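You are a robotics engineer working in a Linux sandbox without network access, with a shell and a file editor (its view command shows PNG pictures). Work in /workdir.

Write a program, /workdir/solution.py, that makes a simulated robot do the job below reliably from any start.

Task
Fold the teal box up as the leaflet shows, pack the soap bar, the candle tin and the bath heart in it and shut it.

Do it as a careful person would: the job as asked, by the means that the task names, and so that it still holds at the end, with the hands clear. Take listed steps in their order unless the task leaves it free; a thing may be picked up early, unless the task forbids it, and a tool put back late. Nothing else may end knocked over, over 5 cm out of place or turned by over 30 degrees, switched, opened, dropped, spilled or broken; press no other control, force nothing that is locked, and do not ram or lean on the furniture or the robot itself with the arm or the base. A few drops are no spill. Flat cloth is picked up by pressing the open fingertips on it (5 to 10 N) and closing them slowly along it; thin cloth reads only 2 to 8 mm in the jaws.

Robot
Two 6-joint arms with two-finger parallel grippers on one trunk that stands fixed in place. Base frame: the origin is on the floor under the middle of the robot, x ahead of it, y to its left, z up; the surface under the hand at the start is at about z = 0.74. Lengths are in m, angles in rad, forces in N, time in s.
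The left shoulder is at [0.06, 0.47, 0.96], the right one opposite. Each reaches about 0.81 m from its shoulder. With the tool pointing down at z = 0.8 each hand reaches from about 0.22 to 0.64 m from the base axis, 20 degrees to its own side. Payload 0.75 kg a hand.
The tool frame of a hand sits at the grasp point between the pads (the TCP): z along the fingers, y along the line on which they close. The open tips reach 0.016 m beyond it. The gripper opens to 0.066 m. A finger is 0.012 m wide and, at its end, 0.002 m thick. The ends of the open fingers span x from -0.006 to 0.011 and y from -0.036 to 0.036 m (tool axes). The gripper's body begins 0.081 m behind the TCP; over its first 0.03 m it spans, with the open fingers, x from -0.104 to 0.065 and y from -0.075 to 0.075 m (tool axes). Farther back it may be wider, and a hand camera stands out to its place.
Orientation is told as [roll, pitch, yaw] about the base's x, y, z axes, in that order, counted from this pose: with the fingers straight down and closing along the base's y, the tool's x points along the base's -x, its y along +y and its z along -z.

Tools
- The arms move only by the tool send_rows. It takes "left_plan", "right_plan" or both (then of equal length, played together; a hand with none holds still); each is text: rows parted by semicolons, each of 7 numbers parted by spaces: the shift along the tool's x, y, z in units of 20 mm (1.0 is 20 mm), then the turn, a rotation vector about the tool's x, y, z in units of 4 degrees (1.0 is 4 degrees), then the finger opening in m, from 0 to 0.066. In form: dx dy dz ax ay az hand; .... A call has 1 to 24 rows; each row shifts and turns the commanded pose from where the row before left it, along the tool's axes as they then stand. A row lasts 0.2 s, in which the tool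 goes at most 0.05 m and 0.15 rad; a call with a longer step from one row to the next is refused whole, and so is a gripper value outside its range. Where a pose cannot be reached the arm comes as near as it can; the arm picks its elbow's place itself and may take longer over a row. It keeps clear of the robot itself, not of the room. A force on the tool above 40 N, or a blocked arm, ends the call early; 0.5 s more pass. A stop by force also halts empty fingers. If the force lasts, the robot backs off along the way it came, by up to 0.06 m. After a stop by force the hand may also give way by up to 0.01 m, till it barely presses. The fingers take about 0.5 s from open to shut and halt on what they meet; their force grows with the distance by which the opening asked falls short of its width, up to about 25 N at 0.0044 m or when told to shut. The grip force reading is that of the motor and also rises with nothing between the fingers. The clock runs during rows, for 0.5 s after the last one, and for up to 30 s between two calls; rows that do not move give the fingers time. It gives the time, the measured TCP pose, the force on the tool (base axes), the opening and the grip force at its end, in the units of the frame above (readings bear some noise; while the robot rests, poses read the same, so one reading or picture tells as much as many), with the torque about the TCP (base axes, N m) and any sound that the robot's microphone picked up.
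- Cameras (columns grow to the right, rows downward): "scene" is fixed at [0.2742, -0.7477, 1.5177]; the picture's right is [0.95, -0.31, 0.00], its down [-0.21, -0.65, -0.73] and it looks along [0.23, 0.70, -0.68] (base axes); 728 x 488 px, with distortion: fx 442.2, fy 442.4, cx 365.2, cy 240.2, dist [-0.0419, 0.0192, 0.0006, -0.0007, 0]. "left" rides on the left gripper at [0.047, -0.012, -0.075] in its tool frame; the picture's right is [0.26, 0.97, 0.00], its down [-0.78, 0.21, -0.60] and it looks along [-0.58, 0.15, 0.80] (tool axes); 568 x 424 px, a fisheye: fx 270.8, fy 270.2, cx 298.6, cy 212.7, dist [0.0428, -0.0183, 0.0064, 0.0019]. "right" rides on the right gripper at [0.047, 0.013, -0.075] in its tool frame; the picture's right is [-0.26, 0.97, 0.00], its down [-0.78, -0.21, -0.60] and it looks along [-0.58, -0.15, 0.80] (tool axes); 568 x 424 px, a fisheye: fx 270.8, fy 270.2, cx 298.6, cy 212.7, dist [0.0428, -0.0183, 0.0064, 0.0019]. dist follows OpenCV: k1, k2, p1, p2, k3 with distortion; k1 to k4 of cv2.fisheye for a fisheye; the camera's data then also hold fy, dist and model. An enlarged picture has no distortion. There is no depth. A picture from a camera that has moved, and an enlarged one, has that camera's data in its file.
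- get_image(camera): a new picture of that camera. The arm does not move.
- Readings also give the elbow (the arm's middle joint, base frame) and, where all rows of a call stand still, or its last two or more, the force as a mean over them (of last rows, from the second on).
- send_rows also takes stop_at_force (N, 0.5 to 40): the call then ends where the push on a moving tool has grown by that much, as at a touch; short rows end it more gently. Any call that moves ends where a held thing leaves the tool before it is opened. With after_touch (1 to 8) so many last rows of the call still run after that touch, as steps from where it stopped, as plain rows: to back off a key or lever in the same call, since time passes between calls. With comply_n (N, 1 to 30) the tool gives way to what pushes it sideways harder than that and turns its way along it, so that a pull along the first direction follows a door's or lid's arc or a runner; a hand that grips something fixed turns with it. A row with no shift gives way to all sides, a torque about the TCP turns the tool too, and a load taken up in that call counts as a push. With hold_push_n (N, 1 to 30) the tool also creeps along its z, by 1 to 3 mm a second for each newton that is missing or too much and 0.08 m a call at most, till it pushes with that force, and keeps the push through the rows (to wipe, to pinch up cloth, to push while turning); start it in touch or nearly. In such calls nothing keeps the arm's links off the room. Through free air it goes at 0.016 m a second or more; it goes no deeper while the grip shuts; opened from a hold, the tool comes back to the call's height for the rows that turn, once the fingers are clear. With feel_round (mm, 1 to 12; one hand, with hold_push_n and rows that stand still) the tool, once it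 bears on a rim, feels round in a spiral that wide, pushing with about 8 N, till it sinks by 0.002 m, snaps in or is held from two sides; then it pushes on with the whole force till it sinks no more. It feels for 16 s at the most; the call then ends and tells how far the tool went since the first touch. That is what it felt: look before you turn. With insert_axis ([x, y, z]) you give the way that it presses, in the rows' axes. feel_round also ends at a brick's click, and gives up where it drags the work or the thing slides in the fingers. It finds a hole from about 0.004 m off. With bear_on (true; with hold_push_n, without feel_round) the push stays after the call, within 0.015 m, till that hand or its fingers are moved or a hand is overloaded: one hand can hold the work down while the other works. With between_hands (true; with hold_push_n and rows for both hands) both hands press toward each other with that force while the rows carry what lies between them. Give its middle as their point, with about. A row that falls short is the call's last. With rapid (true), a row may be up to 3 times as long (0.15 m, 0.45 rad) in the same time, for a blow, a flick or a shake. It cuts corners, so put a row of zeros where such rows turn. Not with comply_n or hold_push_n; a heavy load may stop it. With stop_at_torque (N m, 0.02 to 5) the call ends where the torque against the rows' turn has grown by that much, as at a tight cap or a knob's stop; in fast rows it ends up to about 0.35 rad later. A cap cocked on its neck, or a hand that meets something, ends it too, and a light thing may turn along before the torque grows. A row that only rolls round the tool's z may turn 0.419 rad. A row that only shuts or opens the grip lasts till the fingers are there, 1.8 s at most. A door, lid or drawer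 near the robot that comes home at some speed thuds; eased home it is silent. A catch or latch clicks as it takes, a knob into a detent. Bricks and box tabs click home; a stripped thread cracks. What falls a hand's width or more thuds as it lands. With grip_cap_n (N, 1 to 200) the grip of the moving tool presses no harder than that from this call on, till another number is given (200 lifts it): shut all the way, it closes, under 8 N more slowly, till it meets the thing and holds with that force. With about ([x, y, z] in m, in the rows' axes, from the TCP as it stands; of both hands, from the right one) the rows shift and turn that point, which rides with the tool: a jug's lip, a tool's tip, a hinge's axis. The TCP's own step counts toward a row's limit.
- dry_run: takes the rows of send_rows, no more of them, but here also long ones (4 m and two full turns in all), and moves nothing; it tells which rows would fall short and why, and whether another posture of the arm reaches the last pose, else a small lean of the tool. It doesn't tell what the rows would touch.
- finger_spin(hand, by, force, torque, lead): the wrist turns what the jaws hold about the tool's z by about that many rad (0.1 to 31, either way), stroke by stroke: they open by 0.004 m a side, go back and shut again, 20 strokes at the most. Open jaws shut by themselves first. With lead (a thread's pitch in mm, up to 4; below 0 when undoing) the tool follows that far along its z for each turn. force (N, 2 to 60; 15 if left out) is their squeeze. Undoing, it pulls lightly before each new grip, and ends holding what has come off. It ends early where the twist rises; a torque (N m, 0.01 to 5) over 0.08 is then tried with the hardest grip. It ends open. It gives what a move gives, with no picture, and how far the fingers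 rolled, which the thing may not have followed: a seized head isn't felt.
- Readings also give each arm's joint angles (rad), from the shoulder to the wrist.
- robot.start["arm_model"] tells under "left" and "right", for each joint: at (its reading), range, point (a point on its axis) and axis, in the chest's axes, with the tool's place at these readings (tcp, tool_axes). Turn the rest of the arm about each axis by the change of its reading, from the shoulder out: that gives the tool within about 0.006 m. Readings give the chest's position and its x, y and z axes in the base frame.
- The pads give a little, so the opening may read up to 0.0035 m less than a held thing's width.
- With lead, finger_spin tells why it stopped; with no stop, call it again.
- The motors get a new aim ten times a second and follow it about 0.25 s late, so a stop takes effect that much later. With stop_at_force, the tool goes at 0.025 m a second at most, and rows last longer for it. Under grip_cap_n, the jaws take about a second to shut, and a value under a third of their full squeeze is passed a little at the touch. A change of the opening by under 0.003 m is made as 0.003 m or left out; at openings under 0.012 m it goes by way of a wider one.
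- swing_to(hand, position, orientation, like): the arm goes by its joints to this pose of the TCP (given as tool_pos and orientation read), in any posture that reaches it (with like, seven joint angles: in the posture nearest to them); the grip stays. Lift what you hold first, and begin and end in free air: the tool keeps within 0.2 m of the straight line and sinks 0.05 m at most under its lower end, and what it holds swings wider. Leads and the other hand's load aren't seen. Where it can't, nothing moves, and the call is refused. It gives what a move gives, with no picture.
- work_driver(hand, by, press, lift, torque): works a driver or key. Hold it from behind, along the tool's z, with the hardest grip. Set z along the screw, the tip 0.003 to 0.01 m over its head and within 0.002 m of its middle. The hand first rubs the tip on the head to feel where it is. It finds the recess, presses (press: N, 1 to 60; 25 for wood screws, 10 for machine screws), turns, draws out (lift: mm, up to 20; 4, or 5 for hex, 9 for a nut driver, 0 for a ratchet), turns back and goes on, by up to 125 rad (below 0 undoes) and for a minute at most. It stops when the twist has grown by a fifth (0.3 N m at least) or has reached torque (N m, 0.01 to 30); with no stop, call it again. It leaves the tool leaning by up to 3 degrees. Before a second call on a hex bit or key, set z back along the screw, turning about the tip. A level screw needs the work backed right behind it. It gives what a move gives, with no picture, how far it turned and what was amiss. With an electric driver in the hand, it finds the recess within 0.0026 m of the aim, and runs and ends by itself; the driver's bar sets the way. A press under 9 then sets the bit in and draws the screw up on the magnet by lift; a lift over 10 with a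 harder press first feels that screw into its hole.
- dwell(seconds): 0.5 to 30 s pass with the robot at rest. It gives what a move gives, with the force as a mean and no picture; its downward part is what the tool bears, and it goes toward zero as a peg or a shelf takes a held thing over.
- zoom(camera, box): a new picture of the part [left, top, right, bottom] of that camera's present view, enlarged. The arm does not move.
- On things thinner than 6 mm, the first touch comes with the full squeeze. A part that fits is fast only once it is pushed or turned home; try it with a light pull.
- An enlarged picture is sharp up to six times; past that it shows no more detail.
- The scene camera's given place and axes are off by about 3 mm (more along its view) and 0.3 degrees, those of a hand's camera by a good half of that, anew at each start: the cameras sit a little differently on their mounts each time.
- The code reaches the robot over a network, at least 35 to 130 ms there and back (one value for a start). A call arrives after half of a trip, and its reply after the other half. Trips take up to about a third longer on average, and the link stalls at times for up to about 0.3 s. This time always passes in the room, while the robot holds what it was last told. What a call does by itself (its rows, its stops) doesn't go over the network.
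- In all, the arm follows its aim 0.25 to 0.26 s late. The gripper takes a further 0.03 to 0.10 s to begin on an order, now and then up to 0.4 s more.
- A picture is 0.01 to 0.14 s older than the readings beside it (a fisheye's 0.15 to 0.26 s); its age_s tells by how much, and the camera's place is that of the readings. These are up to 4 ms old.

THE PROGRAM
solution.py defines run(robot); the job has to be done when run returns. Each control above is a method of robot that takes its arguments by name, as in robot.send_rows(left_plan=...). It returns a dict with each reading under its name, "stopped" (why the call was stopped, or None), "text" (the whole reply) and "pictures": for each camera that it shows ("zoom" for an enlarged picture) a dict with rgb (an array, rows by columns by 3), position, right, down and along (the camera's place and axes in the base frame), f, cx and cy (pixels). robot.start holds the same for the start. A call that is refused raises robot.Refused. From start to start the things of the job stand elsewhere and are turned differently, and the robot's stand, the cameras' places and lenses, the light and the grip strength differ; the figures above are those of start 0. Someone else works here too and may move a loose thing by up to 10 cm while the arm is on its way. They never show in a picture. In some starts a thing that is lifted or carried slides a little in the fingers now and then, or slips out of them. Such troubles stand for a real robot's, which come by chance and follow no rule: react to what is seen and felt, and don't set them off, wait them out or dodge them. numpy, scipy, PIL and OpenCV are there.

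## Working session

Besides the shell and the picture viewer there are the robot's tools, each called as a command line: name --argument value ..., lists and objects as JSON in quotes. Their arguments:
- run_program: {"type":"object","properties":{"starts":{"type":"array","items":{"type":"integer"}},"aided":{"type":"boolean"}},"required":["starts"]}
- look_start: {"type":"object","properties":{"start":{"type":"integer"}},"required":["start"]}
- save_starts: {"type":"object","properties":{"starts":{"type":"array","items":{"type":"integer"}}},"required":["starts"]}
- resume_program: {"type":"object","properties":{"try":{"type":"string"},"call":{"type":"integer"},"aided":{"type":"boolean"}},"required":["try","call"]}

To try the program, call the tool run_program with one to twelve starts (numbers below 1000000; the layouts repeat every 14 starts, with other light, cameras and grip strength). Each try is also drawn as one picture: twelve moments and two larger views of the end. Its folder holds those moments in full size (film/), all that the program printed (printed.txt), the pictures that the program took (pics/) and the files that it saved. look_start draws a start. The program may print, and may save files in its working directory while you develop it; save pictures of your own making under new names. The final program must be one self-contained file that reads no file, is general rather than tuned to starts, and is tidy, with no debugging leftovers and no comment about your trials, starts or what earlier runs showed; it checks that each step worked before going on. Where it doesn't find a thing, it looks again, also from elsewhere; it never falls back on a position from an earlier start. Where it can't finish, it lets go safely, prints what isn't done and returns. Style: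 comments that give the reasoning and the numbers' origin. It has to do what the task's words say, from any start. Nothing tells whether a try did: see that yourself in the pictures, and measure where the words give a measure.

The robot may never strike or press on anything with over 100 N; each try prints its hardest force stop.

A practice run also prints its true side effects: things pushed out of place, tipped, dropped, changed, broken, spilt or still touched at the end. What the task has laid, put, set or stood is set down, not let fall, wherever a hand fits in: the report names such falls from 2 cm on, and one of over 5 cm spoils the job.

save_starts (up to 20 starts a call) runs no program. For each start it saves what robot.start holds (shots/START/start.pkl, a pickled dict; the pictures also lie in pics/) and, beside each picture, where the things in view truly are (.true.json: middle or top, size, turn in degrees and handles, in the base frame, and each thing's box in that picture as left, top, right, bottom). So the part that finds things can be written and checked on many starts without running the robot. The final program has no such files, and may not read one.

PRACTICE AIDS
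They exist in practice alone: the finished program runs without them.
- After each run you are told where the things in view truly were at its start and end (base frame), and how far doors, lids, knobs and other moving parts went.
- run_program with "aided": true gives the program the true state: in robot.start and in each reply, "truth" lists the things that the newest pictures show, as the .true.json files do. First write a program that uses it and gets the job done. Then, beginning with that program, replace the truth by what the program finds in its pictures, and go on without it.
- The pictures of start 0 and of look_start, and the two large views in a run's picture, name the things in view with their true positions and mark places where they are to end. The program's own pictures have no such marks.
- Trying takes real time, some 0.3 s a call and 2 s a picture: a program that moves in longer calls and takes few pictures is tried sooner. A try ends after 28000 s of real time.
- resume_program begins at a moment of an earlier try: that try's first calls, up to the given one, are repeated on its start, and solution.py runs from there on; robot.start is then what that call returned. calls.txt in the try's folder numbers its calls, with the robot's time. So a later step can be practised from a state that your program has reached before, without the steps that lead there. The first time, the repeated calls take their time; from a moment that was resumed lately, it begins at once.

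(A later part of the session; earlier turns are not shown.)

```bash
cd /workdir && cat new/d_planning.py new/d_watching.py
```

```text
# ---------------------------------------------------------------- planning

# From arm_model: shoulder to elbow, elbow to wrist, wrist to TCP, and the angle of the upper arm's kink.
UPPER_ARM, FOREARM, HAND, KINK = 0.3058, 0.300, 0.200, 0.1958
# Balls (x, y, z, radius in the tool's axes) round a shut finger, and round the gripper's body and camera.
FINGER = np.array([[3, 2, 8, 7], [3, 5, -8, 11], [2, 9, -28, 17], [1, 13, -54, 26]]) / 1000
BODY = np.array([[0, -55, -98, 22], [0, -18, -98, 22], [0, 18, -98, 22], [0, 55, -98, 22], [0, 0, -140, 44],
                 [0, 0, -190, 38], [-85, 16, -103, 30], [-85, -16, -103, 30], [-45, 0, -112, 26],
                 [47, 0, -80, 18]]) / 1000
FINGERS, BULK = np.s_[:8], np.s_[8:]
STAND = 0.175, 0.833     # the robot's own base plate overhangs the table up to this x, and is this high
LEANS = range(-45, 46, 5)
# Where the floor's middle should lie: the far side wall is in reach only with the blank drawn in, and the near one
# is clear of the robot's base plate only with it pushed out again.
DRAWN_IN, PUSHED_OUT = 0.35, 0.385
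# Room for the blank and the fingers round it, and for a hand behind the lid: (half width, least v, greatest v) in mm.
WORK_AREA, BEHIND_LID = [(137, -147, 310), (88, -215, 358)], (80, 358, 480)


def shoulder(hand):
    return np.array([0.06, 0.47 * SIGN[hand], 0.96])


class Reach:
    """An arm along a path: its joint angles in closed form (elbow up, wrist down) and balls round hand and forearm."""

    def __init__(self, hand, path, held=0.):
        p, R, gap = (np.array([pose[k] for pose in path]) for k in range(3))
        wrist = p - HAND * R[:, :, 2]
        x, y, z = (wrist - shoulder(hand)).T
        self.stretch = np.sqrt(x * x + y * y + z * z)
        d = np.clip(self.stretch, 0.1, UPPER_ARM + FOREARM - 1e-5)
        heading, slope = np.arctan2(y, x), np.arctan2(np.hypot(x, y), z)
        upper = slope - np.arccos((UPPER_ARM ** 2 + d * d - FOREARM ** 2) / (2 * UPPER_ARM * d))
        fore = slope + np.arccos((FOREARM ** 2 + d * d - UPPER_ARM ** 2) / (2 * FOREARM * d))
        M = np.einsum('nji,njk->nik', Rotation.from_euler('ZY', np.c_[heading, fore]).as_matrix(), R)
        s = -SIGN[hand]
        self.q = np.c_[s * heading, upper - KINK, fore - upper + KINK, s * np.arctan2(M[:, 1, 2], M[:, 0, 2]),
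                       np.arccos(np.clip(M[:, 2, 2], -1, 1)), s * np.arctan2(M[:, 2, 1], -M[:, 2, 0])]
        elbow = shoulder(hand) + UPPER_ARM * np.c_[np.sin(upper) * np.cos(heading), np.sin(upper) * np.sin(heading),
                                                   np.cos(upper)]
        balls = np.tile(np.vstack([FINGER, FINGER * [1, -1, 1, 1], BODY] + [[0, 0, 0, held]] * (held > 0)),
                        (len(p), 1, 1))
        balls[:, FINGERS, 1] += np.outer(gap / 2, np.repeat([1, -1], 4))
        forearm = wrist[:, None] + np.array([0.17, 0.34, 0.5, 0.7])[:, None] * (elbow - wrist)[:, None]
        self.centres = np.concatenate([p[:, None] + np.einsum('nij,nkj->nki', R, balls[..., :3]), forearm], 1)
        self.radii = np.r_[balls[0, :, 3], [0.036] * 4]

    def gap(self, distance, part=np.s_[:]):
        """At each pose, the least room to something that is given by its distance function."""
        return (distance(self.centres[:, part]) - self.radii[part]).min(1)

    def gap_to_arm(self, arm):
        """The least room to another arm, wherever each is on its path."""
        apart = cdist(self.centres.reshape(-1, 3), arm.centres.reshape(-1, 3))
        return (apart - np.tile(self.radii, len(self.q))[:, None] - np.tile(arm.radii, len(arm.q))).min()


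def from_table(points):
    return points[..., 2] - TABLE


def from_stand(points):
    return np.linalg.norm(np.maximum(points[..., ::2] - STAND, 0), axis=-1)


def worry(margin):
    """0 with a margin of 1 or more; it grows as the margin shrinks, and leaps where the limit is passed."""
    return max(0, 1 - margin) ** 2 + 5 * (margin < 0)


def finger_ways(hand, point, leans=(0, 10, 20, 30, 40, 50, 58)):
    """Ways to point shut fingers at a point, each with how much it is disliked: upright and unrolled is best."""
    ahead = compass(point - shoulder(hand))
    return [(abs(lean) / 150 + abs(roll) / 1000, pointing(ahead + aside, lean, roll)) for lean in leans
            for aside in ((-40, -20, 0, 20, 40) if lean else (-30, 0, 30)) for roll in (0, 90, -90, 160, -160)]


def flat_ways(direction, rolls):
    """Ways to lay shut fingers about along a direction, as flat as the wrist allows."""
    return [(abs(aside) / 100 + (58 - lean) / 50, pointing(compass(direction) + aside, lean, roll))
            for aside in range(-30, 31, 15) for lean in (50, 58) for roll in rolls]


def grip_ways(places, dear):
    """Ways to set the jaws across a crease, (mm along it, lean, flip); a lean of `dear` degrees is disliked by 1."""
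    return [(abs(lean) / dear + 0.1 * k, (along, lean, flip))
            for k, along in enumerate(places) for lean in LEANS for flip in (1, -1)]


class Option(NamedTuple):
    dislike: float
    path: list       # some poses that stand for the whole move
    choice: object


class Planner:
    """Chooses among ways to do a move, and routes through the air, with what is known of the table."""

    def __init__(self, rig):
        self.rig, self.arms = rig, rig.arms
        self.box = Box([0.4, 0, 0])
        self.leaflet = self.table = None
        self.gifts = {}       # name: Find
        self.lid_hand = self.front_hand = None
        self.near = 1         # the sign of u on the robot's side of the box
        self.stations = {}
        self.wary = 0.        # extra room for the base plate

    def assign_hands(self):
        self.lid_hand = 'left' if self.box.axes('floor')[1, 1] > 0 else 'right'
        self.front_hand, self.near = other(self.lid_hand), -SIGN[self.lid_hand]
        self.stations = {x: self.choose_station(x) for x in (DRAWN_IN, PUSHED_OUT)}

    def on_table(self, points):
        """How far points lie inside the table's edges."""
        return sample(self.table, ((points - GRID[0, 0]) / CELL)[..., 1::-1])

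    def from_leaflet(self, points):
        return self.leaflet.distance(points) if self.leaflet else np.ones(points.shape[:-1])

    def from_gifts(self, points, leave_out=()):
        nearest = np.ones(points.shape[:-1])
        for name in self.gifts.keys() - set(leave_out):
            offset, gift = points - self.gifts[name].point, GIFTS[name]
            beyond = np.linalg.norm(offset[..., :2], axis=-1) - gift.radius, offset[..., 2] - gift.height
            nearest = np.minimum(nearest, np.hypot(*np.maximum(beyond, 0)))
        return nearest

    # ------------------------------------------------------------ room on the table

    def choose_station(self, x):
        """The pose nearest to x, square to the robot, with the blank clear of the leaflet and well on the table."""
        square = self.box.pose[2] + wrap((0 if self.lid_hand == 'left' else np.pi) - self.box.pose[2])
        # When the box is pushed out, its far side wall is up, with the ears splayed outward.
        far = 'RL'[self.near > 0]
        raised = {'side' + far: 90, 'front ear' + far: -40, 'back ear' + far: -40}
        shape = Box([0, 0, 0], raised if x > DRAWN_IN else {})

        def cost(change):
            box = shape.placed([x + change[0], change[1] - 0.015 * SIGN[self.lid_hand], square + np.radians(change[2])])
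            supported = self.on_table(np.array([box.at('floor', 60 * self.near, v) for v in (-60, 60)])).min()
            cramped = PUSHED_OUT - box.at('floor', 0, 60)[0] if x > DRAWN_IN else 0
            return (np.square(np.divide(change, (0.015, 0.03, 6))).sum() + 300 * max(0, 0.02 - supported, cramped)
                    + 500 * max(0, 0.02 - self.from_leaflet(box.corners()).min())), box.pose

        changes = itertools.product(np.arange(-0.05, 0.051, 0.005), (-0.02, 0, 0.02), range(-9, 10, 3))
        return min(map(cost, changes), key=lambda x: x[0])[1]

    def in_the_way(self, name, point, boxes, spare=0.):
        """Whether a gift lies where the blank or the hands need room, with the box at these places and at its last."""
        last = self.box.placed(self.stations[PUSHED_OUT])
        for box, (half, low, high) in [*itertools.product([*boxes, last], WORK_AREA), (last, BEHIND_LID)]:
            u, v = box.local(point)
            if np.hypot(max(0, abs(u) - half), max(0, low - v, v - high)) / 1000 < GIFTS[name].radius + 0.025 + spare:
                return True
        return False

    def is_free(self, name, spot, room):
        """Whether a gift can stand at a spot with so much room to the other gifts, the box and the table's edge."""
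        room += GIFTS[name].radius
        return min(self.from_gifts(spot, (name,)), self.box.distance(spot), self.on_table(spot),
                   self.from_leaflet(spot), spot[0] - STAND[0]) > room

    # ------------------------------------------------------------ choosing among poses

    def margins(self, hand, path, box=None, touch=(), avoid=None):
        """How far a path keeps from each limit: 1 is ample, 0 is at the limit. The fingers may meet `touch`."""
        arm, wide, box = Reach(hand, path), Reach(hand, [pose.opened(OPEN) for pose in path]), box or self.box
        q = np.degrees(arm.q)
        lying = [name for name in PANELS if box.axes(name)[2, 2] > 0.95]
        margins = {
            'stretched arm': (0.600 - arm.stretch.max()) / 0.025,
            'straight wrist': (q[:, 4].min() - 12) / 14,
            'bent wrist': (121 - q[:, 4].max()) / 10,
            'rolled wrist': (170 - np.abs(q[:, [3, 5]]).max()) / 20,
            'wrist flip': (150 - np.abs(np.diff(q, axis=0)).max(initial=0)) / 60,
            'shoulder': (67 - q[:, 1].max()) / 8,
            'table': (arm.gap(from_table, BULK).min() - 0.003) / 0.015,
            # The robot's own guard against touching itself reckons with open fingers.
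            'stand': (wide.gap(from_stand).min() - 0.015 - self.wary) / 0.016,
            'leaflet': (arm.gap(self.from_leaflet).min() - 0.005) / 0.02,
            'gifts': (arm.gap(lambda x: self.from_gifts(x, touch)).min() + 0.002) / 0.008,
            'box': (arm.gap(box.distance, BULK).min() - 0.003) / 0.015,
            'box at fingers': (arm.gap(lambda x: box.distance(x, [*lying, *touch]), FINGERS).min() + 0.001) / 0.008}
        if avoid:
            margins['other arm'] = (arm.gap_to_arm(Reach(other(hand), avoid)) - 0.012) / 0.025
        return margins

    def cost(self, hand, option, *limits, **named):
        return option.dislike + sum(map(worry, self.margins(hand, option.path, *limits, **named).values()))

    def best(self, hand, options, *limits, **named):
        return min(options, key=lambda option: self.cost(hand, option, *limits, **named)).choice

    def best_pair(self, hand, options, helpers, box=None, touch=(), helper_touch=()):
        """A choice for one hand and one for the other that keep clear of each other."""
        lists = []
        for who, candidates, may_touch in ((hand, options, touch), (other(hand), helpers, helper_touch)):
            ranked = sorted(((self.cost(who, x, box, may_touch), x) for x in candidates), key=lambda x: x[0])
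            lists.append([(cost, Reach(who, option.path), option.choice) for cost, option in ranked[:60]])
        a, b = min(itertools.product(*lists),
                   key=lambda x: x[0][0] + x[1][0] + worry((x[0][1].gap_to_arm(x[1][1]) - 0.012) / 0.025))
        return a[2], b[2]

    # ------------------------------------------------------------ through the air

    def home(self, hand):
        """High over the box's end, with the camera looking along the box between the open fingers."""
        over_lid = self.box.axes('floor')[1, 1] * SIGN[hand] > 0
        y, z = (0.21, 1.0) if not over_lid else (0.28, 1.0) if self.box['back'] < 20 else (0.38, 1.05)
        return Pose(np.array([0.36, y * SIGN[hand], z]), pointing(-97 * SIGN[hand], 5), OPEN)

    def joint_line(self, start, goal):
        """Poses for both hands from one pair to another, straight in joint space."""
        q = {hand: Reach(hand, [start[hand], goal[hand]]).q for hand in HANDS}
        parts = np.linspace(0, 1, int(max(np.abs(b - a).max() for a, b in q.values()) / 0.09) + 2)[1:-1]
        return {hand: [(goal[hand] if np.allclose(a, b) else self.arms[hand].chain.pose(a + (b - a) * part))
                       .opened(start[hand].gap + (goal[hand].gap - start[hand].gap) * part) for part in parts]
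                + [goal[hand]] for hand, (a, b) in q.items()}

    def room(self, paths, moving, held):
        """At each step: the room between the hands, and from each moving hand to all else."""
        left, right = arms = [Reach(hand, paths[hand], held * (hand in moving)) for hand in HANDS]
        between = np.linalg.norm(left.centres[:, :, None] - right.centres[:, None], axis=-1)
        rooms = [(between - left.radii[:, None] - right.radii).min((1, 2)) - 0.012]
        for hand, arm in zip(HANDS, arms):
            if hand in moving:
                rooms += [arm.gap(from_stand) - 0.008, arm.gap(self.from_leaflet) - 0.008, arm.gap(from_table),
                          arm.gap(self.from_gifts), arm.gap(self.box.distance)]
        return np.array(rooms).T

    def detours(self, now, end, moving):
        """Lists of stops on the way from one pair of poses to another, the simplest first."""
        yield []
        for hand in moving:
            yield [{**now, hand: end[hand]}]
        for height in (0.13, 0.18, 0.24):
            yield [{**poses, **{hand: poses[hand].above(max(0, TABLE + height - poses[hand].p[2])) for hand in moving}}
                   for poses in (now, end)]
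        homes = {hand: self.home(hand).opened(now[hand].gap) for hand in moving}
        for hand in moving:
            yield [{**now, hand: homes[hand]}, {**end, hand: homes[hand]}]
        yield [{**now, **homes}]
        for shift in itertools.product((0, 0.08, -0.08, 0.16), (0, 0.1, -0.1), (0.04, 0.1, 0.16)):
            yield [{**now, **{hand: now[hand].towards(end[hand], 0.5).moved(np.multiply(shift, [1, SIGN[hand], 1]))
                              for hand in moving}}]

    def route(self, goals, held=0.):
        """The first route that keeps 6 mm clear of everything, or as clear as its ends allow; else the clearest."""
        now = {hand: arm.goal() for hand, arm in self.arms.items()}
        end, moving, routes = {**now, **goals}, list(goals), []
        for stops in self.detours(now, end, moving):
            if any(Reach(hand, [stop[hand]]).stretch[0] > 0.6 for stop in stops for hand in moving):
                continue
            legs = [self.joint_line(a, b) for a, b in zip([now] + stops, stops + [end])]
            paths = {hand: [now[hand]] + [pose for leg in legs for pose in leg[hand]] for hand in HANDS}
            room = self.room(paths, moving, held)
            points = np.array([[pose.p for pose in paths[hand]] for hand in moving])
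            from_start, from_end = (np.linalg.norm(points - points[:, [k]], axis=-1).min(0)[:, None] for k in (0, -1))
            wanted = np.minimum(0.006, np.minimum(room[0] + 0.3 * from_start, room[-1] + 0.3 * from_end))
            routes.append(((wanted - room).max(), legs))
            if routes[-1][0] < 0.002:
                break
        return min(routes, key=lambda route: route[0])


    def travel(self, goals, held=0.):
        lack, legs = self.route(goals, held)
        if lack > 0.02:
            raise Trouble('there is no clear way for the hands')
        for leg in legs:
            paths = {}
            for hand in goals:
                now, end = self.arms[hand].goal(), leg[hand][-1]
                if sum(now.apart(end)) + abs(now.gap - end.gap) > 0.001:
                    paths[hand] = leg[hand]
            if paths:
                # A hand camera's picture is a quarter of a second old, so the hand has to have settled by then.
                self.rig.move(paths, speed=0.22, spin=0.7, rest=leg is legs[-1], carrying=held > 0)

    def park(self):
        """Both hands up from their work and home."""
        low = {hand: arm.goal().above(TABLE + 0.106 - arm.goal().p[2]) for hand, arm in self.arms.items()
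               if arm.goal().p[2] < TABLE + 0.1}
        if low:
            self.rig.move(low, speed=0.15, learn=False)
        self.travel({hand: self.home(hand) for hand in HANDS})
# ---------------------------------------------------------------- keeping track

# Looks at the flat blank that set every joint differently: (x, y) from its middle, z, heading, lean, roll.
CALIBRATION = [(-0.04, 0.15, 0.90, 40, 10, 0), (-0.04, 0.15, 0.84, 80, 30, -50), (0, 0.13, 0.83, 30, 30, 50),
               (-0.06, 0.16, 0.84, 60, 5, -70), (-0.02, 0.14, 0.82, 70, 20, 70), (-0.03, 0.14, 0.86, 50, 25, 0)]
# Further views of each hand's half of the table: x, y, z, heading, lean.
SURVEY = [(0.36, 0.42, 1.0, 70, 5), (0.33, 0.30, 1.04, 0, 0), (0.45, 0.25, 1.04, 40, 0), (0.33, 0.14, 1.06, 20, 0),
          (0.36, 0.45, 1.04, -20, 0)]
ASIDE = 0.47, 0.27, 1.02, 165, 0     # across the box, with the leaflet behind the cameras
LOCKED = {'front': 90, 'top': 87, 'inner': 93, 'sideL': 91, 'sideR': 91, 'front earL': 90, 'front earR': 90}


class Watcher(Planner):
    """Keeps what is believed about the box and the gifts in step with the pictures."""

    def __init__(self, rig):
        super().__init__(rig)
        self.expected = {}        # what the last operation should have done to the creases
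        self.worked = set()       # creases that may no longer be flat
        self.locked = False       # whether the front wall's tabs are in their slots
        self.packed = {}          # name: (u, v) in the box
        self.alarms = 0

    def picture(self, name):
        view = self.rig.picture(name)
        if self.leaflet:
            view.ignore(self.leaflet.tiles())
        if 'candle tin' in self.gifts:
            view.hide(self.gifts['candle tin'].point, GIFTS['candle tin'])
        return view

    def calibrate(self, views):
        """Find the blank, and from views of it the true angles of the joints and the true places of the cameras."""
        sightings, box = [], None

        def take_in(new):
            for view in new:
                view.posed(self.rig)
                sighting = box and (sight_blank(view, box) or sight_blank(view, search_box([view], box, 0.06, 8)))
                if not sighting:
                    # The blank lies across in front of the robot, its lid to the left or to the right.
                    both = [sight_blank(view, search_box([view], Box([0.38, 0, yaw]), 0.24, 88)) for yaw in (0, np.pi)]
                    sighting = max((x for x in both if x and x.support > 100), key=lambda x: x.support, default=None)
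                sightings.extend([sighting] if sighting else [])
            return adjust(self.rig, sightings)[0] if sightings else None

        self.box = (box := take_in(views)) or self.box
        self.park()
        views += [self.rig.picture(name) for name in ('scene', *HANDS)]
        self.box = (box := take_in(views[-3:])) or self.box
        middle = np.clip(self.box.at('floor', 0, 50)[:2], [0.36, -0.08], [0.43, 0.08])
        for x, y, z, heading, lean, roll in CALIBRATION:
            self.rig.move({hand: Pose(np.r_[middle + [x, s * y], z], pointing(-s * heading, lean, s * roll), OPEN)
                           for hand, s in SIGN.items()}, speed=0.15, rest=1)
            views += [self.rig.picture(hand) for hand in HANDS]
            box = take_in(views[-2:])
        if sightings:
            sightings = [x for x, misfit in zip(sightings, adjust(self.rig, sightings)[1]) if misfit < 3]
        if min(sum(x.view.name == hand for x in sightings) for hand in HANDS) < 5:
            raise Trouble('the flat blank was not seen well enough')
        self.box = adjust(self.rig, sightings)[0]
        for view in views:
            view.posed(self.rig)
        self.leaflet = find_leaflet(views[:6], self.box) or find_leaflet(views, self.box)
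        for view in views if self.leaflet else ():
            view.ignore(self.leaflet.tiles())
        self.table = table_map(views)
        self.assign_hands()
        self.note_gifts(views[:6])

    def track(self, views, before):
        """The box that fits the views best: as the last operation should have left it, or else as it was."""
        names = [name for name in PANELS if name in self.expected]
        fixed = LOCKED if self.locked and self.rig.clicks else ()
        doubts = {name: 40 if name in names else 6 for name in PANELS if name in self.worked and name not in fixed}

        def fit(box):
            box = fit_box(views, box, {})
            return fit_box(views, scan_creases(views, box, names * 2), doubts)

        def badness(box):
            return wrongness(views, box)

        box = fit(self.box)
        if badness(box) > 0.01:
            starts = [self.box, before]
            box = min([box, fit(before)] + [fit(search_box(views, x, 0.14, 40)) for x in starts], key=badness)
        if badness(box) > 0.01:
            names = list(doubts)
            box = min(box, fit(box), key=badness)
        if badness(box) > 0.05:
            box = min(box, fit(search_box(views, before, 0.3, 180)), key=badness)
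        return box, badness(box)

    def look(self):
        """Bring the belief about the box and the gifts up to date."""
        before = self.box
        self.worked |= set(self.expected)
        self.box = self.box.folded(self.expected)
        # Seen along the box, a flat flap on a slightly higher lid has the same outline as a folded one.
        aside = self.survey(ASIDE) if 'flap' in self.expected and 20 < self.box.lid_angle < 90 else []
        self.park()
        views = [self.picture(hand) for hand in HANDS] + aside
        box, wrong = self.track(views, before)
        for place in SURVEY[1:4]:
            if wrong > 0.025:
                self.box = box
                views = self.survey(place) + [self.picture('scene')]
                box, wrong = self.track(views, before)
                self.park()
        if wrong > 0.05:
            raise Stuck('the box cannot be made out any more')
        self.expected = {}
        self.move_packed(box)
        self.note_gifts(views)

    def move_packed(self, box):
        self.box = box
        for name, spot in self.packed.items():
            self.gifts[name] = self.gifts[name]._replace(point=box.at('floor', *spot, 1.5))

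    def survey(self, place):
        x, y, z, heading, lean = place
        self.travel({hand: Pose(np.r_[x, s * y, z], pointing(-s * heading, lean), OPEN) for hand, s in SIGN.items()})
        return [self.picture(hand) for hand in HANDS]

    def note_gifts(self, views):
        """Take over the nearest sight of each loose gift. Tells whether one has come near the box."""
        came = False
        for name in GIFTS.keys() - self.packed.keys():
            finds = [find_gift(view, name) for view in views]
            finds = [x for x in finds if x and (x.range < 0.45 or name not in self.gifts)]
            if finds:
                old, self.gifts[name] = self.gifts.get(name), min(finds, key=lambda x: x.range)
                moved = old is None or np.linalg.norm(old.point - self.gifts[name].point) > 0.02
                came |= moved and self.in_the_way(name, self.gifts[name].point, [self.box])
        return came

    def find_gifts(self):
        self.note_gifts([self.picture('scene')])
        for place in SURVEY:
            if len(self.gifts) < len(GIFTS):
                self.note_gifts(self.survey(place))

    def approach(self, goals):
        """Travel to just before a touch, and make sure there that nothing has been moved meanwhile."""
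        self.travel(goals)
        view = self.picture(max(goals, key=lambda hand: goals[hand].gap))
        self.check_box(view)
        if self.note_gifts([view]):
            raise Trouble('a gift has been moved')

    def check_box(self, view, tolerance=0.009):
        # After two false alarms in a row, the look from above that followed each of them is trusted.
        if self.alarms < 2 and wrongness([view], self.box, tolerance) > 0.012:
            self.alarms += 1
            raise Trouble('the box is not where it was')
```

```bash
cd /workdir && for s in 200 201 202 203 204 205 206 207 209 210 213; do echo "== $s"; awk '/raise the back wall/{p=1} /pack the soap/{if(p){print; exit}} p' runs/085_start$s/log.txt | cut -c1-200 | tail -n +4 | grep -v '^#[0-9]* pack'; done
```

```text
== 200
  look #270 602s (373,10,180.9) w0.000 back 36 lid 5 flap 19
#270 fold the wingL 
  look #287 640s (372,10,180.9) w0.000 flap 0 wL 74
#287 fold the wingL 
  look #301 675s (370,11,180.6) w0.000 wL 90
#301 fold the wingR 
  look #319 716s (370,13,180.9) w0.000 flap -3 wR 75
#319 fold the wingR 
  look #335 751s (370,14,181.3) w0.000 wR 91
#335 fold the flap 
  look #353 791s (371,14,181.6) w0.000 flap 64
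== 201
  look #326 740s (393,-2,187.7) w0.000 back 37 lid 9 flap 19
#326 fold the wingL 
  look #343 778s (389,1,187.4) w0.000 flap -3 wL 74
#343 fold the wingL 
  look #359 817s (388,1,186.6) w0.000 wL 89
#359 fold the wingR 
  look #377 860s (387,2,186.7) w0.001 flap -4 wR 75
#377 fold the wingR 
  look #394 898s (387,3,187.7) w0.000 wR 93
#394 fold the flap 
  look #412 937s (385,8,187.5) w0.001 flap 66
== 202
  look #273 600s (387,15,179.5) w0.000 flap 22
#273 raise the back wall fold_back
  look #291 644s (386,18,180.0) w0.001 back 38 lid 7 flap 19
#291 fold the wingL 
  look #312 698s (385,19,180.1) w0.000 flap -4 wL 74
#312 fold the wingL 
  look #326 734s (383,19,179.8) w0.000 wL 90
#326 fold the wingR 
  look #344 776s (381,21,180.1) w0.001 flap -4 wR 75
#344 fold the wingR 
  look #361 815s (382,23,180.6) w0.000 wR 95
#361 fold the flap 
  look #379 856s (382,24,180.7) w0.001 flap 65
== 203
  look #289 670s (381,16,178.4) w0.000 back 37 lid 7 flap 18
#289 fold the wingL 
  look #306 708s (380,16,178.2) w0.000 flap -4 wL 75
#306 fold the wingL 
  look #323 748s (379,16,177.8) w0.000 wL 93
#323 fold the wingR 
  look #341 790s (378,17,178.1) w0.000 flap -4 wR 74
#341 fold the wingR 
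   #344 wrongness 0.019 approach:1422
PRINT #344 Backing off: the box is not where it was.
  look #349 808s (382,29,177.2) w0.000
#349 fold the wingR 
   #352 wrongness 0.090 approach:1422
PRINT #352 Backing off: the box is not where it was.
  look #357 825s (395,57,174.5) w0.000
#357 fold the wingR 
   route approach:1420 lack 5.0 legs 2
   route park:1271 lack 5.0 legs 2
  look #374 864s (400,70,172.4) w0.000 back 21 lid -3 wR 76
#374 fold the flap 
  look #390 899s (399,73,172.9) w0.000 flap 66
== 204
  look #305 660s (394,12,181.8) w0.001 back 34 lid 10 flap 18
#305 fold the wingL 
  look #322 698s (393,14,181.9) w0.001 flap -4 wL 73
#322 fold the wingL 
  look #336 732s (391,15,181.5) w0.000 wL 86
#336 fold the wingR 
  look #354 775s (391,15,181.8) w0.001 flap -3 wR 74
#354 fold the wingR 
  look #371 811s (390,17,183.3) w0.000 wR 91
#371 fold the flap 
  look #389 850s (390,18,183.4) w0.001 flap 65
== 205
  look #320 730s (387,23,180.7) w0.001 back 37 lid 8 flap 19
#320 fold the wingL 
  look #337 768s (387,24,180.9) w0.000 flap -3 wL 74
#337 fold the wingL 
  look #353 810s (386,22,180.2) w0.000 wL 94
#353 fold the wingR 
  look #371 854s (385,23,180.3) w0.001 flap -2 wR 74
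#371 fold the wingR 
  look #388 892s (385,24,181.1) w0.000 wR 93
#388 fold the flap 
  look #406 934s (384,25,181.1) w0.000 flap 67
== 206
  look #306 712s (380,12,181.8) w0.000 back 40 lid 4 flap 19
#306 fold the wingL 
  look #323 752s (379,12,181.6) w0.001 flap -3 wL 74
#323 fold the wingL 
  look #338 789s (374,17,181.1) w0.000 wL 92
#338 fold the wingR 
  look #356 832s (373,18,181.3) w0.000 flap -4 wR 75
#356 fold the wingR 
  look #373 871s (373,19,181.6) w0.000 wR 97
#373 fold the flap 
  look #391 913s (372,20,181.5) w0.001 flap 65
== 207
  look #307 680s (375,-16,-0.7) w0.000 back 37 lid 8 flap 17
#307 fold the wingR 
  look #325 722s (374,-16,-0.6) w0.000 flap -3 wR 74
#325 fold the wingR 
  look #339 756s (374,-16,-0.3) w0.000 wR 89
#339 fold the wingL 
  look #357 798s (373,-17,-0.6) w0.000 flap -5 wL 74
#357 fold the wingL 
  look #373 834s (372,-19,-1.1) w0.000 wL 91
#373 fold the flap 
  look #391 875s (371,-23,-1.6) w0.000 flap 62
== 209
  look #299 659s (386,15,178.9) w0.000 back 37 lid 6 flap 19
#299 fold the wingL 
  look #316 697s (386,14,178.7) w0.000 flap -4 wL 75
#316 fold the wingL 
  look #331 734s (386,12,178.0) w0.000 wL 92
#331 fold the wingR 
  look #349 777s (386,13,177.9) w0.001 flap -5 wR 76
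#349 fold the wingR 
  look #365 813s (388,20,178.3) w0.000 wR 89
#365 fold the flap 
  look #383 854s (387,21,178.1) w0.001 flap 66
== 210
  look #298 695s (382,8,180.0) w0.001 back 37 lid 6 flap 19
#298 fold the wingL 
  look #315 734s (381,9,180.0) w0.001 flap 0 wL 74
#315 fold the wingL 
  look #329 770s (380,9,179.8) w0.000 wL 91
#329 fold the wingR 
  look #347 812s (380,10,179.8) w0.000 flap -4 wR 70
#347 fold the wingR 
  look #365 852s (380,11,180.7) w0.000 wR 97
#365 fold the flap 
  look #383 894s (379,14,180.9) w0.001 flap 67
== 213
  look #278 656s (387,-14,0.8) w0.000 back 37 lid 7 flap 17
#278 fold the wingR 
  look #296 700s (386,-12,1.2) w0.000 flap -4 wR 75
#296 fold the wingR 
  look #312 738s (383,-14,1.8) w0.000 wR 95
#312 fold the wingL 
  look #330 781s (381,-17,1.6) w0.000 flap -6 wL 76
#330 fold the wingL 
   #333 wrongness 0.063 approach:1422
PRINT #333 Backing off: the box is not where it was.
  look #338 801s (391,-38,5.8) w0.000
#338 fold the wingL 
   route approach:1420 lack 4.3 legs 2
   #341 wrongness 0.047 approach:1422
PRINT #341 Backing off: the box is not where it was.
  look #346 818s (398,-49,8.5) w0.000
#346 fold the wingL 
   route approach:1420 lack 7.3 legs 2
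   route park:1271 lack 7.3 legs 2
  look #363 858s (400,-49,8.9) w0.000 back 19 wL 75
#363 fold the flap 
  look #381 899s (398,-53,8.3) w0.000 flap 61
```

```bash
cd /workdir && sed -n 236,440p new/e_hands.py
```

```text
            point = (crease + UP * depth_of('front') + depth_of('top') * (UP * c2 - out * s2)
                     + lever * (UP * c - out * s) + HALF * (out * c + UP * s))
            # The raised wall has sprung back by half, so the finger starts well outside.
            point += (out * 0.08 - UP * 0.014) * (turned - angle) / 20
            c, s = cos_sin(np.interp(angle, [60, 90, 120, 150], [52, 35, 15, 0]))
            inward = -out * c + UP * s
            gap = 0.036 if angle <= 60 else ((crease - point) @ out + HALF) / c
            pose = tip_at(point, closing(inward, lean * np.clip((angle - 75) / 75, 0, 1), flip), gap, -inward)
            push = np.interp(angle, [20, 60, 90, 120, 150, 180], [0, 6, 13, 13, 8, 6])
            path.append(pose.opened(gap - np.interp(angle, [100, 150], [0, 0.003]))
                        .pushing(point, -UP * push - out * 5 * (angle > 0)))
        return path

    @staticmethod
    def across(ridge, R, force=0):
        """Leaning fingers laid over the top of a wall."""
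        return tip_at(ridge + unit(R[:, 2] * [1, 1, 0]) * 0.011, R).pushing(ridge, -UP * force)

    def roll_front(self):
        """Raise the front wall, roll its inner half over the ears and press the tabs into their slots."""
        hand, helper = self.front_hand, self.lid_hand
        out, along = self.box.crease('front')[1], 45 * self.near
        done, chain = self.box.folded(dict.fromkeys(FRONT, 90)), FRONT + ('front earL', 'front earR')
        plough = [(119, 1, 0), (101, 1, 2), (97, 12, 3), (89, 24, 4), (45, 27, 6), (20, 36, 8), (1.5, 42, 9)]

        def whole(choice):
            return self.ploughing(choice, plough[::2]) + self.rolling(choice, [0, 60, 120, 180])

        options = [Option(self.cost(hand, Option(abs(lean) / 100, whole((along, lean, flip)), None), done, chain),
                          self.rolling((along, lean, flip), [180]), (along, lean, flip))
                   for lean in range(-30, 31, 5) for flip in (1, -1)]
        ridges = [self.box.at('floor', -u * self.near, -88, 55) for u in (45, 65)]
        pressers = [Option(dislike, [self.across(ridge, R)], (ridge, R))
                    for ridge in ridges for dislike, R in flat_ways(out, [30, -30] if self.rolled % 2 else [0])]
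        choice, presser = self.best_pair(hand, options, pressers, done, chain, chain + ('sideL', 'sideR'))
        spots = [('floor', along, v) for v in (40, 55, 20)]
        hold = self.holding(*self.best(helper, self.holds(helper, spots), done, avoid=whole(choice)))
        parts = [self.rolling(choice, angles) for angles in ((0, 20, 40, 60), (75, 90), (105, 120), (135, 150))]
        flat = self.box['front'] < 25
        if self.box['top'] + self.box['inner'] > 70:
            # A roll that has not locked hangs half open over the ears: raise it from behind, and go on from there.
            parts[:2] = [self.ploughing(choice, [(75, 25, 0), (25, 30, 4), (1.5, 38, 6)], 52)]
        first = self.ploughing(choice, plough)[0] if flat else parts[0][0]
        self.approach({hand: first.above(0.06), helper: hold.above(0.07)})
        self.expected, self.lifted['top'] = {'front': 90, 'top': 85, 'inner': 95}, 0
        self.rig.move({hand: first, helper: hold.above(0.003)})
        self.rig.move({hand: first, helper: hold})
        if flat:
            self.rig.move({hand: self.ploughing(choice, plough)}, speed=0.08, rest=3)
            back = self.ploughing(choice, [(25, 40, 0), (60, 50, 0), (100, 75, 0), (140, 75, 0)])
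            self.rig.move({hand: back + [parts[0][0].moved(out * 0.01 + UP * 0.03), parts[0][0]]}, learn=False, rest=2)
        self.rig.clicks, self.rolled = 0, self.rolled + 1
        for part in parts:
            self.rig.move({hand: part}, speed=0.05, rest=2, cap=FULL)
        self.seat_tabs(self.rolling(choice, [180])[0].slack(), *presser)

    def seat_tabs(self, pose, ridge, R):
        """Pinch the two walls together, low down, so that the tabs slide over the floor and click into their slots."""
        hand, helper = self.front_hand, self.lid_hand
        crease, out, _ = self.box.crease('front')

        def pinch(gap, pull, inward=0.):
            pinching = pose.moved(-out * inward).opened(gap).pushing(pose.p, -UP * pull)
            self.rig.move({hand: pinching}, rest=5, learn=False)

        pinch(0.028, 4, inward=0.009)
        for _ in range(3):
            pinch(0, 0)
            if self.arms[hand].width < 0.01:     # three boards are 9 mm thick
                break
            pinch(self.arms[hand].width + 0.004, -4)
        self.let_up(helper)
        if not self.rig.clicks:
            # The squeeze carries the tabs just past their slots, so press on the wall's top.
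            self.box = self.box.folded(self.expected)
            ridge = ridge + out * ((self.arms[hand].tip() - crease) @ out + 0.0033)
            over = self.across(ridge, R)
            self.travel({helper: over.moved(UP * 0.025 - out * 0.05)})
            self.rig.move({helper: [over.moved(UP * 0.012 - out * 0.02), over.above(0.008)]})
            # That may pin the tabs to the floor. Easing off lets them creep back, and a pinch drives them over again.
            rising = np.linspace(0, 1, 8)
            strokes = (rising, 0.0135), (1 - rising, 0.0135), (rising, 0)
            for force, (shares, gap) in itertools.product((14, 24, 18), strokes):
                if not self.rig.clicks:
                    self.rig.move({helper: [self.across(ridge, R, force * x) for x in shares]}, rest=2, learn=False)
                    pinch(gap, 0)
            self.let_up(helper)
        # Wide open, as a wall that springs back would wedge itself between the fingers.
        self.rig.move({hand: pose.moved(out * 0.012 + UP * 0.004).opened(OPEN)}, rest=3, cap=FULL, learn=False)
        self.let_up(hand)

    def clamping(self, force, box):
        """The front hand's fingers laid over the front wall from outside."""
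        inward, ridge = -self.box.crease('front')[1], self.box.at('floor', 0, -88, 54)
        poses = [(dislike, self.across(ridge, R, force)) for dislike, R in flat_ways(inward, (0, 45, -45, 90, -90))]
        return self.best(self.front_hand, [Option(dislike, [pose], pose) for dislike, pose in poses], box, FRONT)

    def press_wall(self):
        """For tabs that stand in their slots without a click: from outside, a finger bears right over them."""
        hand, clamp = self.front_hand, self.clamping(26, self.box)
        self.approach({hand: clamp.above(0.06)})
        self.expected, self.pressed = dict.fromkeys(FRONT, 90), self.rolled
        self.rig.move({hand: clamp.above(0.009)})
        self.rig.move({hand: [clamp.slack().towards(clamp, share) for share in np.linspace(0, 1, 8)]}, rest=3)
        self.let_up(hand)

    # ------------------------------------------------------------ back wall and lid

    @staticmethod
    def rising(start, end):
        """Steps between two angles of the lid to the table: the back wall rises first, then the lid tips over."""
        totals = np.linspace(start, end, 12)
        backs = np.interp(totals, [0, 55, 110], [0, 36, 90])
        return list(zip(backs, totals - backs))

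    def under_flap(self, choice, steps):
        """The outer finger, sloped like a wedge, 22 mm under the flap at each (back wall's angle, lid's angle)."""
        c, s = cos_sin(50)     # any flatter, and the finger's back would meet the table
        inward, path = self.box.crease('front')[1] * c + UP * s, []
        R = closing(inward, *choice)
        for back, lid in steps:
            box = self.box.folded(back=back, lid=lid)
            edge = box.at('flap', 0, 357.6, -1.5)
            # The flap's edge rides on the pad until the flap is the steeper one; then the fingertip rides on the flap.
            way = min(R[:, 2], -box.axes('flap')[:, 1], key=lambda way: way @ box.axes('flap')[:, 2])
            point = edge + way * min(0.022, (edge[2] - TABLE - 0.001 - corner_drop(R, inward)) / -way[2])
            path.append(tip_at(point, R, OPEN, inward))
        return path

    def raise_back(self):
        """Swing the lid up by its end until the back wall stands against the ears."""
        hand, helper = self.lid_hand, self.front_hand
        steps = self.rising(max(0, self.box.lid_angle - 8), 112)
        options = [Option(abs(lean) / 30, self.under_flap((lean, flip), steps), (lean, flip))
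                   for lean in LEANS for flip in (1, -1)]
        choice = self.best(hand, options, Box(self.box.pose))
        path, clamp = self.under_flap(choice, steps), self.clamping(18, self.box.folded(back=90, lid=30))
        first = path[0].moved(self.box.axes('floor')[:, 1] * 0.03)
        self.approach({hand: first.moved(-first.R[:, 2] * 0.04 + UP * 0.03), helper: clamp.above(0.06)})
        self.expected, self.lifted['flap'] = {'back': 36, 'lid': 7, 'flap': self.box['flap']}, 0
        self.rig.move({hand: first.above(0.003), helper: clamp.above(0.006)})
        self.rig.move({hand: first, helper: clamp}, rest=1)
        self.rig.move({hand: path[:2]}, speed=0.04, learn=False)
        self.rig.move({hand: path[2:]}, learn=False)
        self.rig.wait(4)
        back = self.under_flap(choice, self.rising(105, 35))
        self.rig.move({hand: back + [back[-1].moved(-first.R[:, 2] * 0.06)]}, learn=False)
        self.let_up(helper)

    def pinching(self, name, spot, choice, angles):
        """The open jaws round a spot of a wing or the flap at each of these angles, coming in from the lid's end."""
        boxes = [self.box.folded({name: angle}) for angle in angles]
        return [tip_at(box.at(name, *spot), closing(box.axes(name)[:, 2], *choice, -box.axes(name)[:, 1]), 0.044)
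                for box in boxes]

    def reach_in(self, name, paths, expected):
        """Hold the tray, and slide the open jaws over the lid's end to the start of the best of some paths."""
        hand, helper = self.lid_hand, self.front_hand
        options = [Option(0.025 * k, path, path) for k, path in enumerate(paths)]
        holds = self.holds(helper, [('floor', 0, v) for v in (0, -30, 30)])
        path, held = self.best_pair(hand, options, holds, None, (name, 'lid', 'flap'))
        hold = self.holding(*held)
        self.approach({hand: path[0].moved(-path[0].R[:, 2] * 0.05), helper: hold.above(0.08)})
        self.expected = expected
        self.rig.move({hand: path[0], helper: hold.above(0.003)})
        self.rig.move({hand: path[0], helper: hold})
        return path

    def draw_out(self, pose):
        self.rig.move({self.lid_hand: pose}, rest=3, learn=False)
        self.rig.move({self.lid_hand: pose.moved(-pose.R[:, 2] * 0.05)}, learn=False)
        self.let_up(self.front_hand)

    def bend(self, name, spot, leans, peak, rest, seconds):
        """Pinch a wing or the flap and turn it, since a push would only swing the raised lid."""
        hand, angles = self.lid_hand, np.linspace(self.box[name], peak, 12)
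        paths = [self.pinching(name, spot, way, angles) for way in itertools.product(leans, (1, -1))]
        # In turning a wing, the inner finger presses the pried flap straight again.
        path = self.reach_in(name, paths, {'flap': 0, name: rest})
        self.rig.move({hand: path[0].opened(0)}, rest=5, cap=FULL, learn=False)
        self.rig.move({hand: [pose.opened(0) for pose in path]}, learn=False)
        self.rig.wait(seconds)
        back = [pose.opened(0) for pose, angle in zip(path, angles) if angle > rest - 6][::-1]
        self.rig.move({hand: back}, learn=False)
        self.draw_out(back[-1].opened(0.03))

    def squeezing(self, name, choice, angle):
        """One pad behind the lid and one behind a wing at this angle, each with its edge 28 mm from the crease."""
        (crease, out, up), (c, s) = self.box.crease(name, 46), cos_sin(angle / 2)
        R = closing(out * c + up * s, *choice, -self.box.axes('lid')[:, 1])
        return tip_at(crease + (0.028 * s - 0.006) * (up * c - out * s), R, 2 * (0.028 * c + HALF * s))

    def squeeze(self, name, leans, peak):
        """Fold a standing wing on between the jaws, further than it can go with a finger inside it."""
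        paths = [[self.squeezing(name, way, angle) for angle in np.linspace(self.box[name] - 25, peak, 10)]
                 for way in itertools.product(leans, (1, -1))]
        # The jaws come in a little low, as the lid's height is known only to some mm.
        low = -self.box.axes('lid')[:, 2] * 0.008
        path = self.reach_in(name, [[path[0].moved(low)] + path for path in paths], {name: 95})
        self.rig.move({self.lid_hand: path}, speed=0.03, spin=0.3, cap=FULL, learn=False)
        self.rig.wait(1)
        self.rig.move({self.lid_hand: path[::-1]}, speed=0.06, learn=False)
        self.draw_out(path[0])

    def behind_lid(self, choice, steps, force=2):
```

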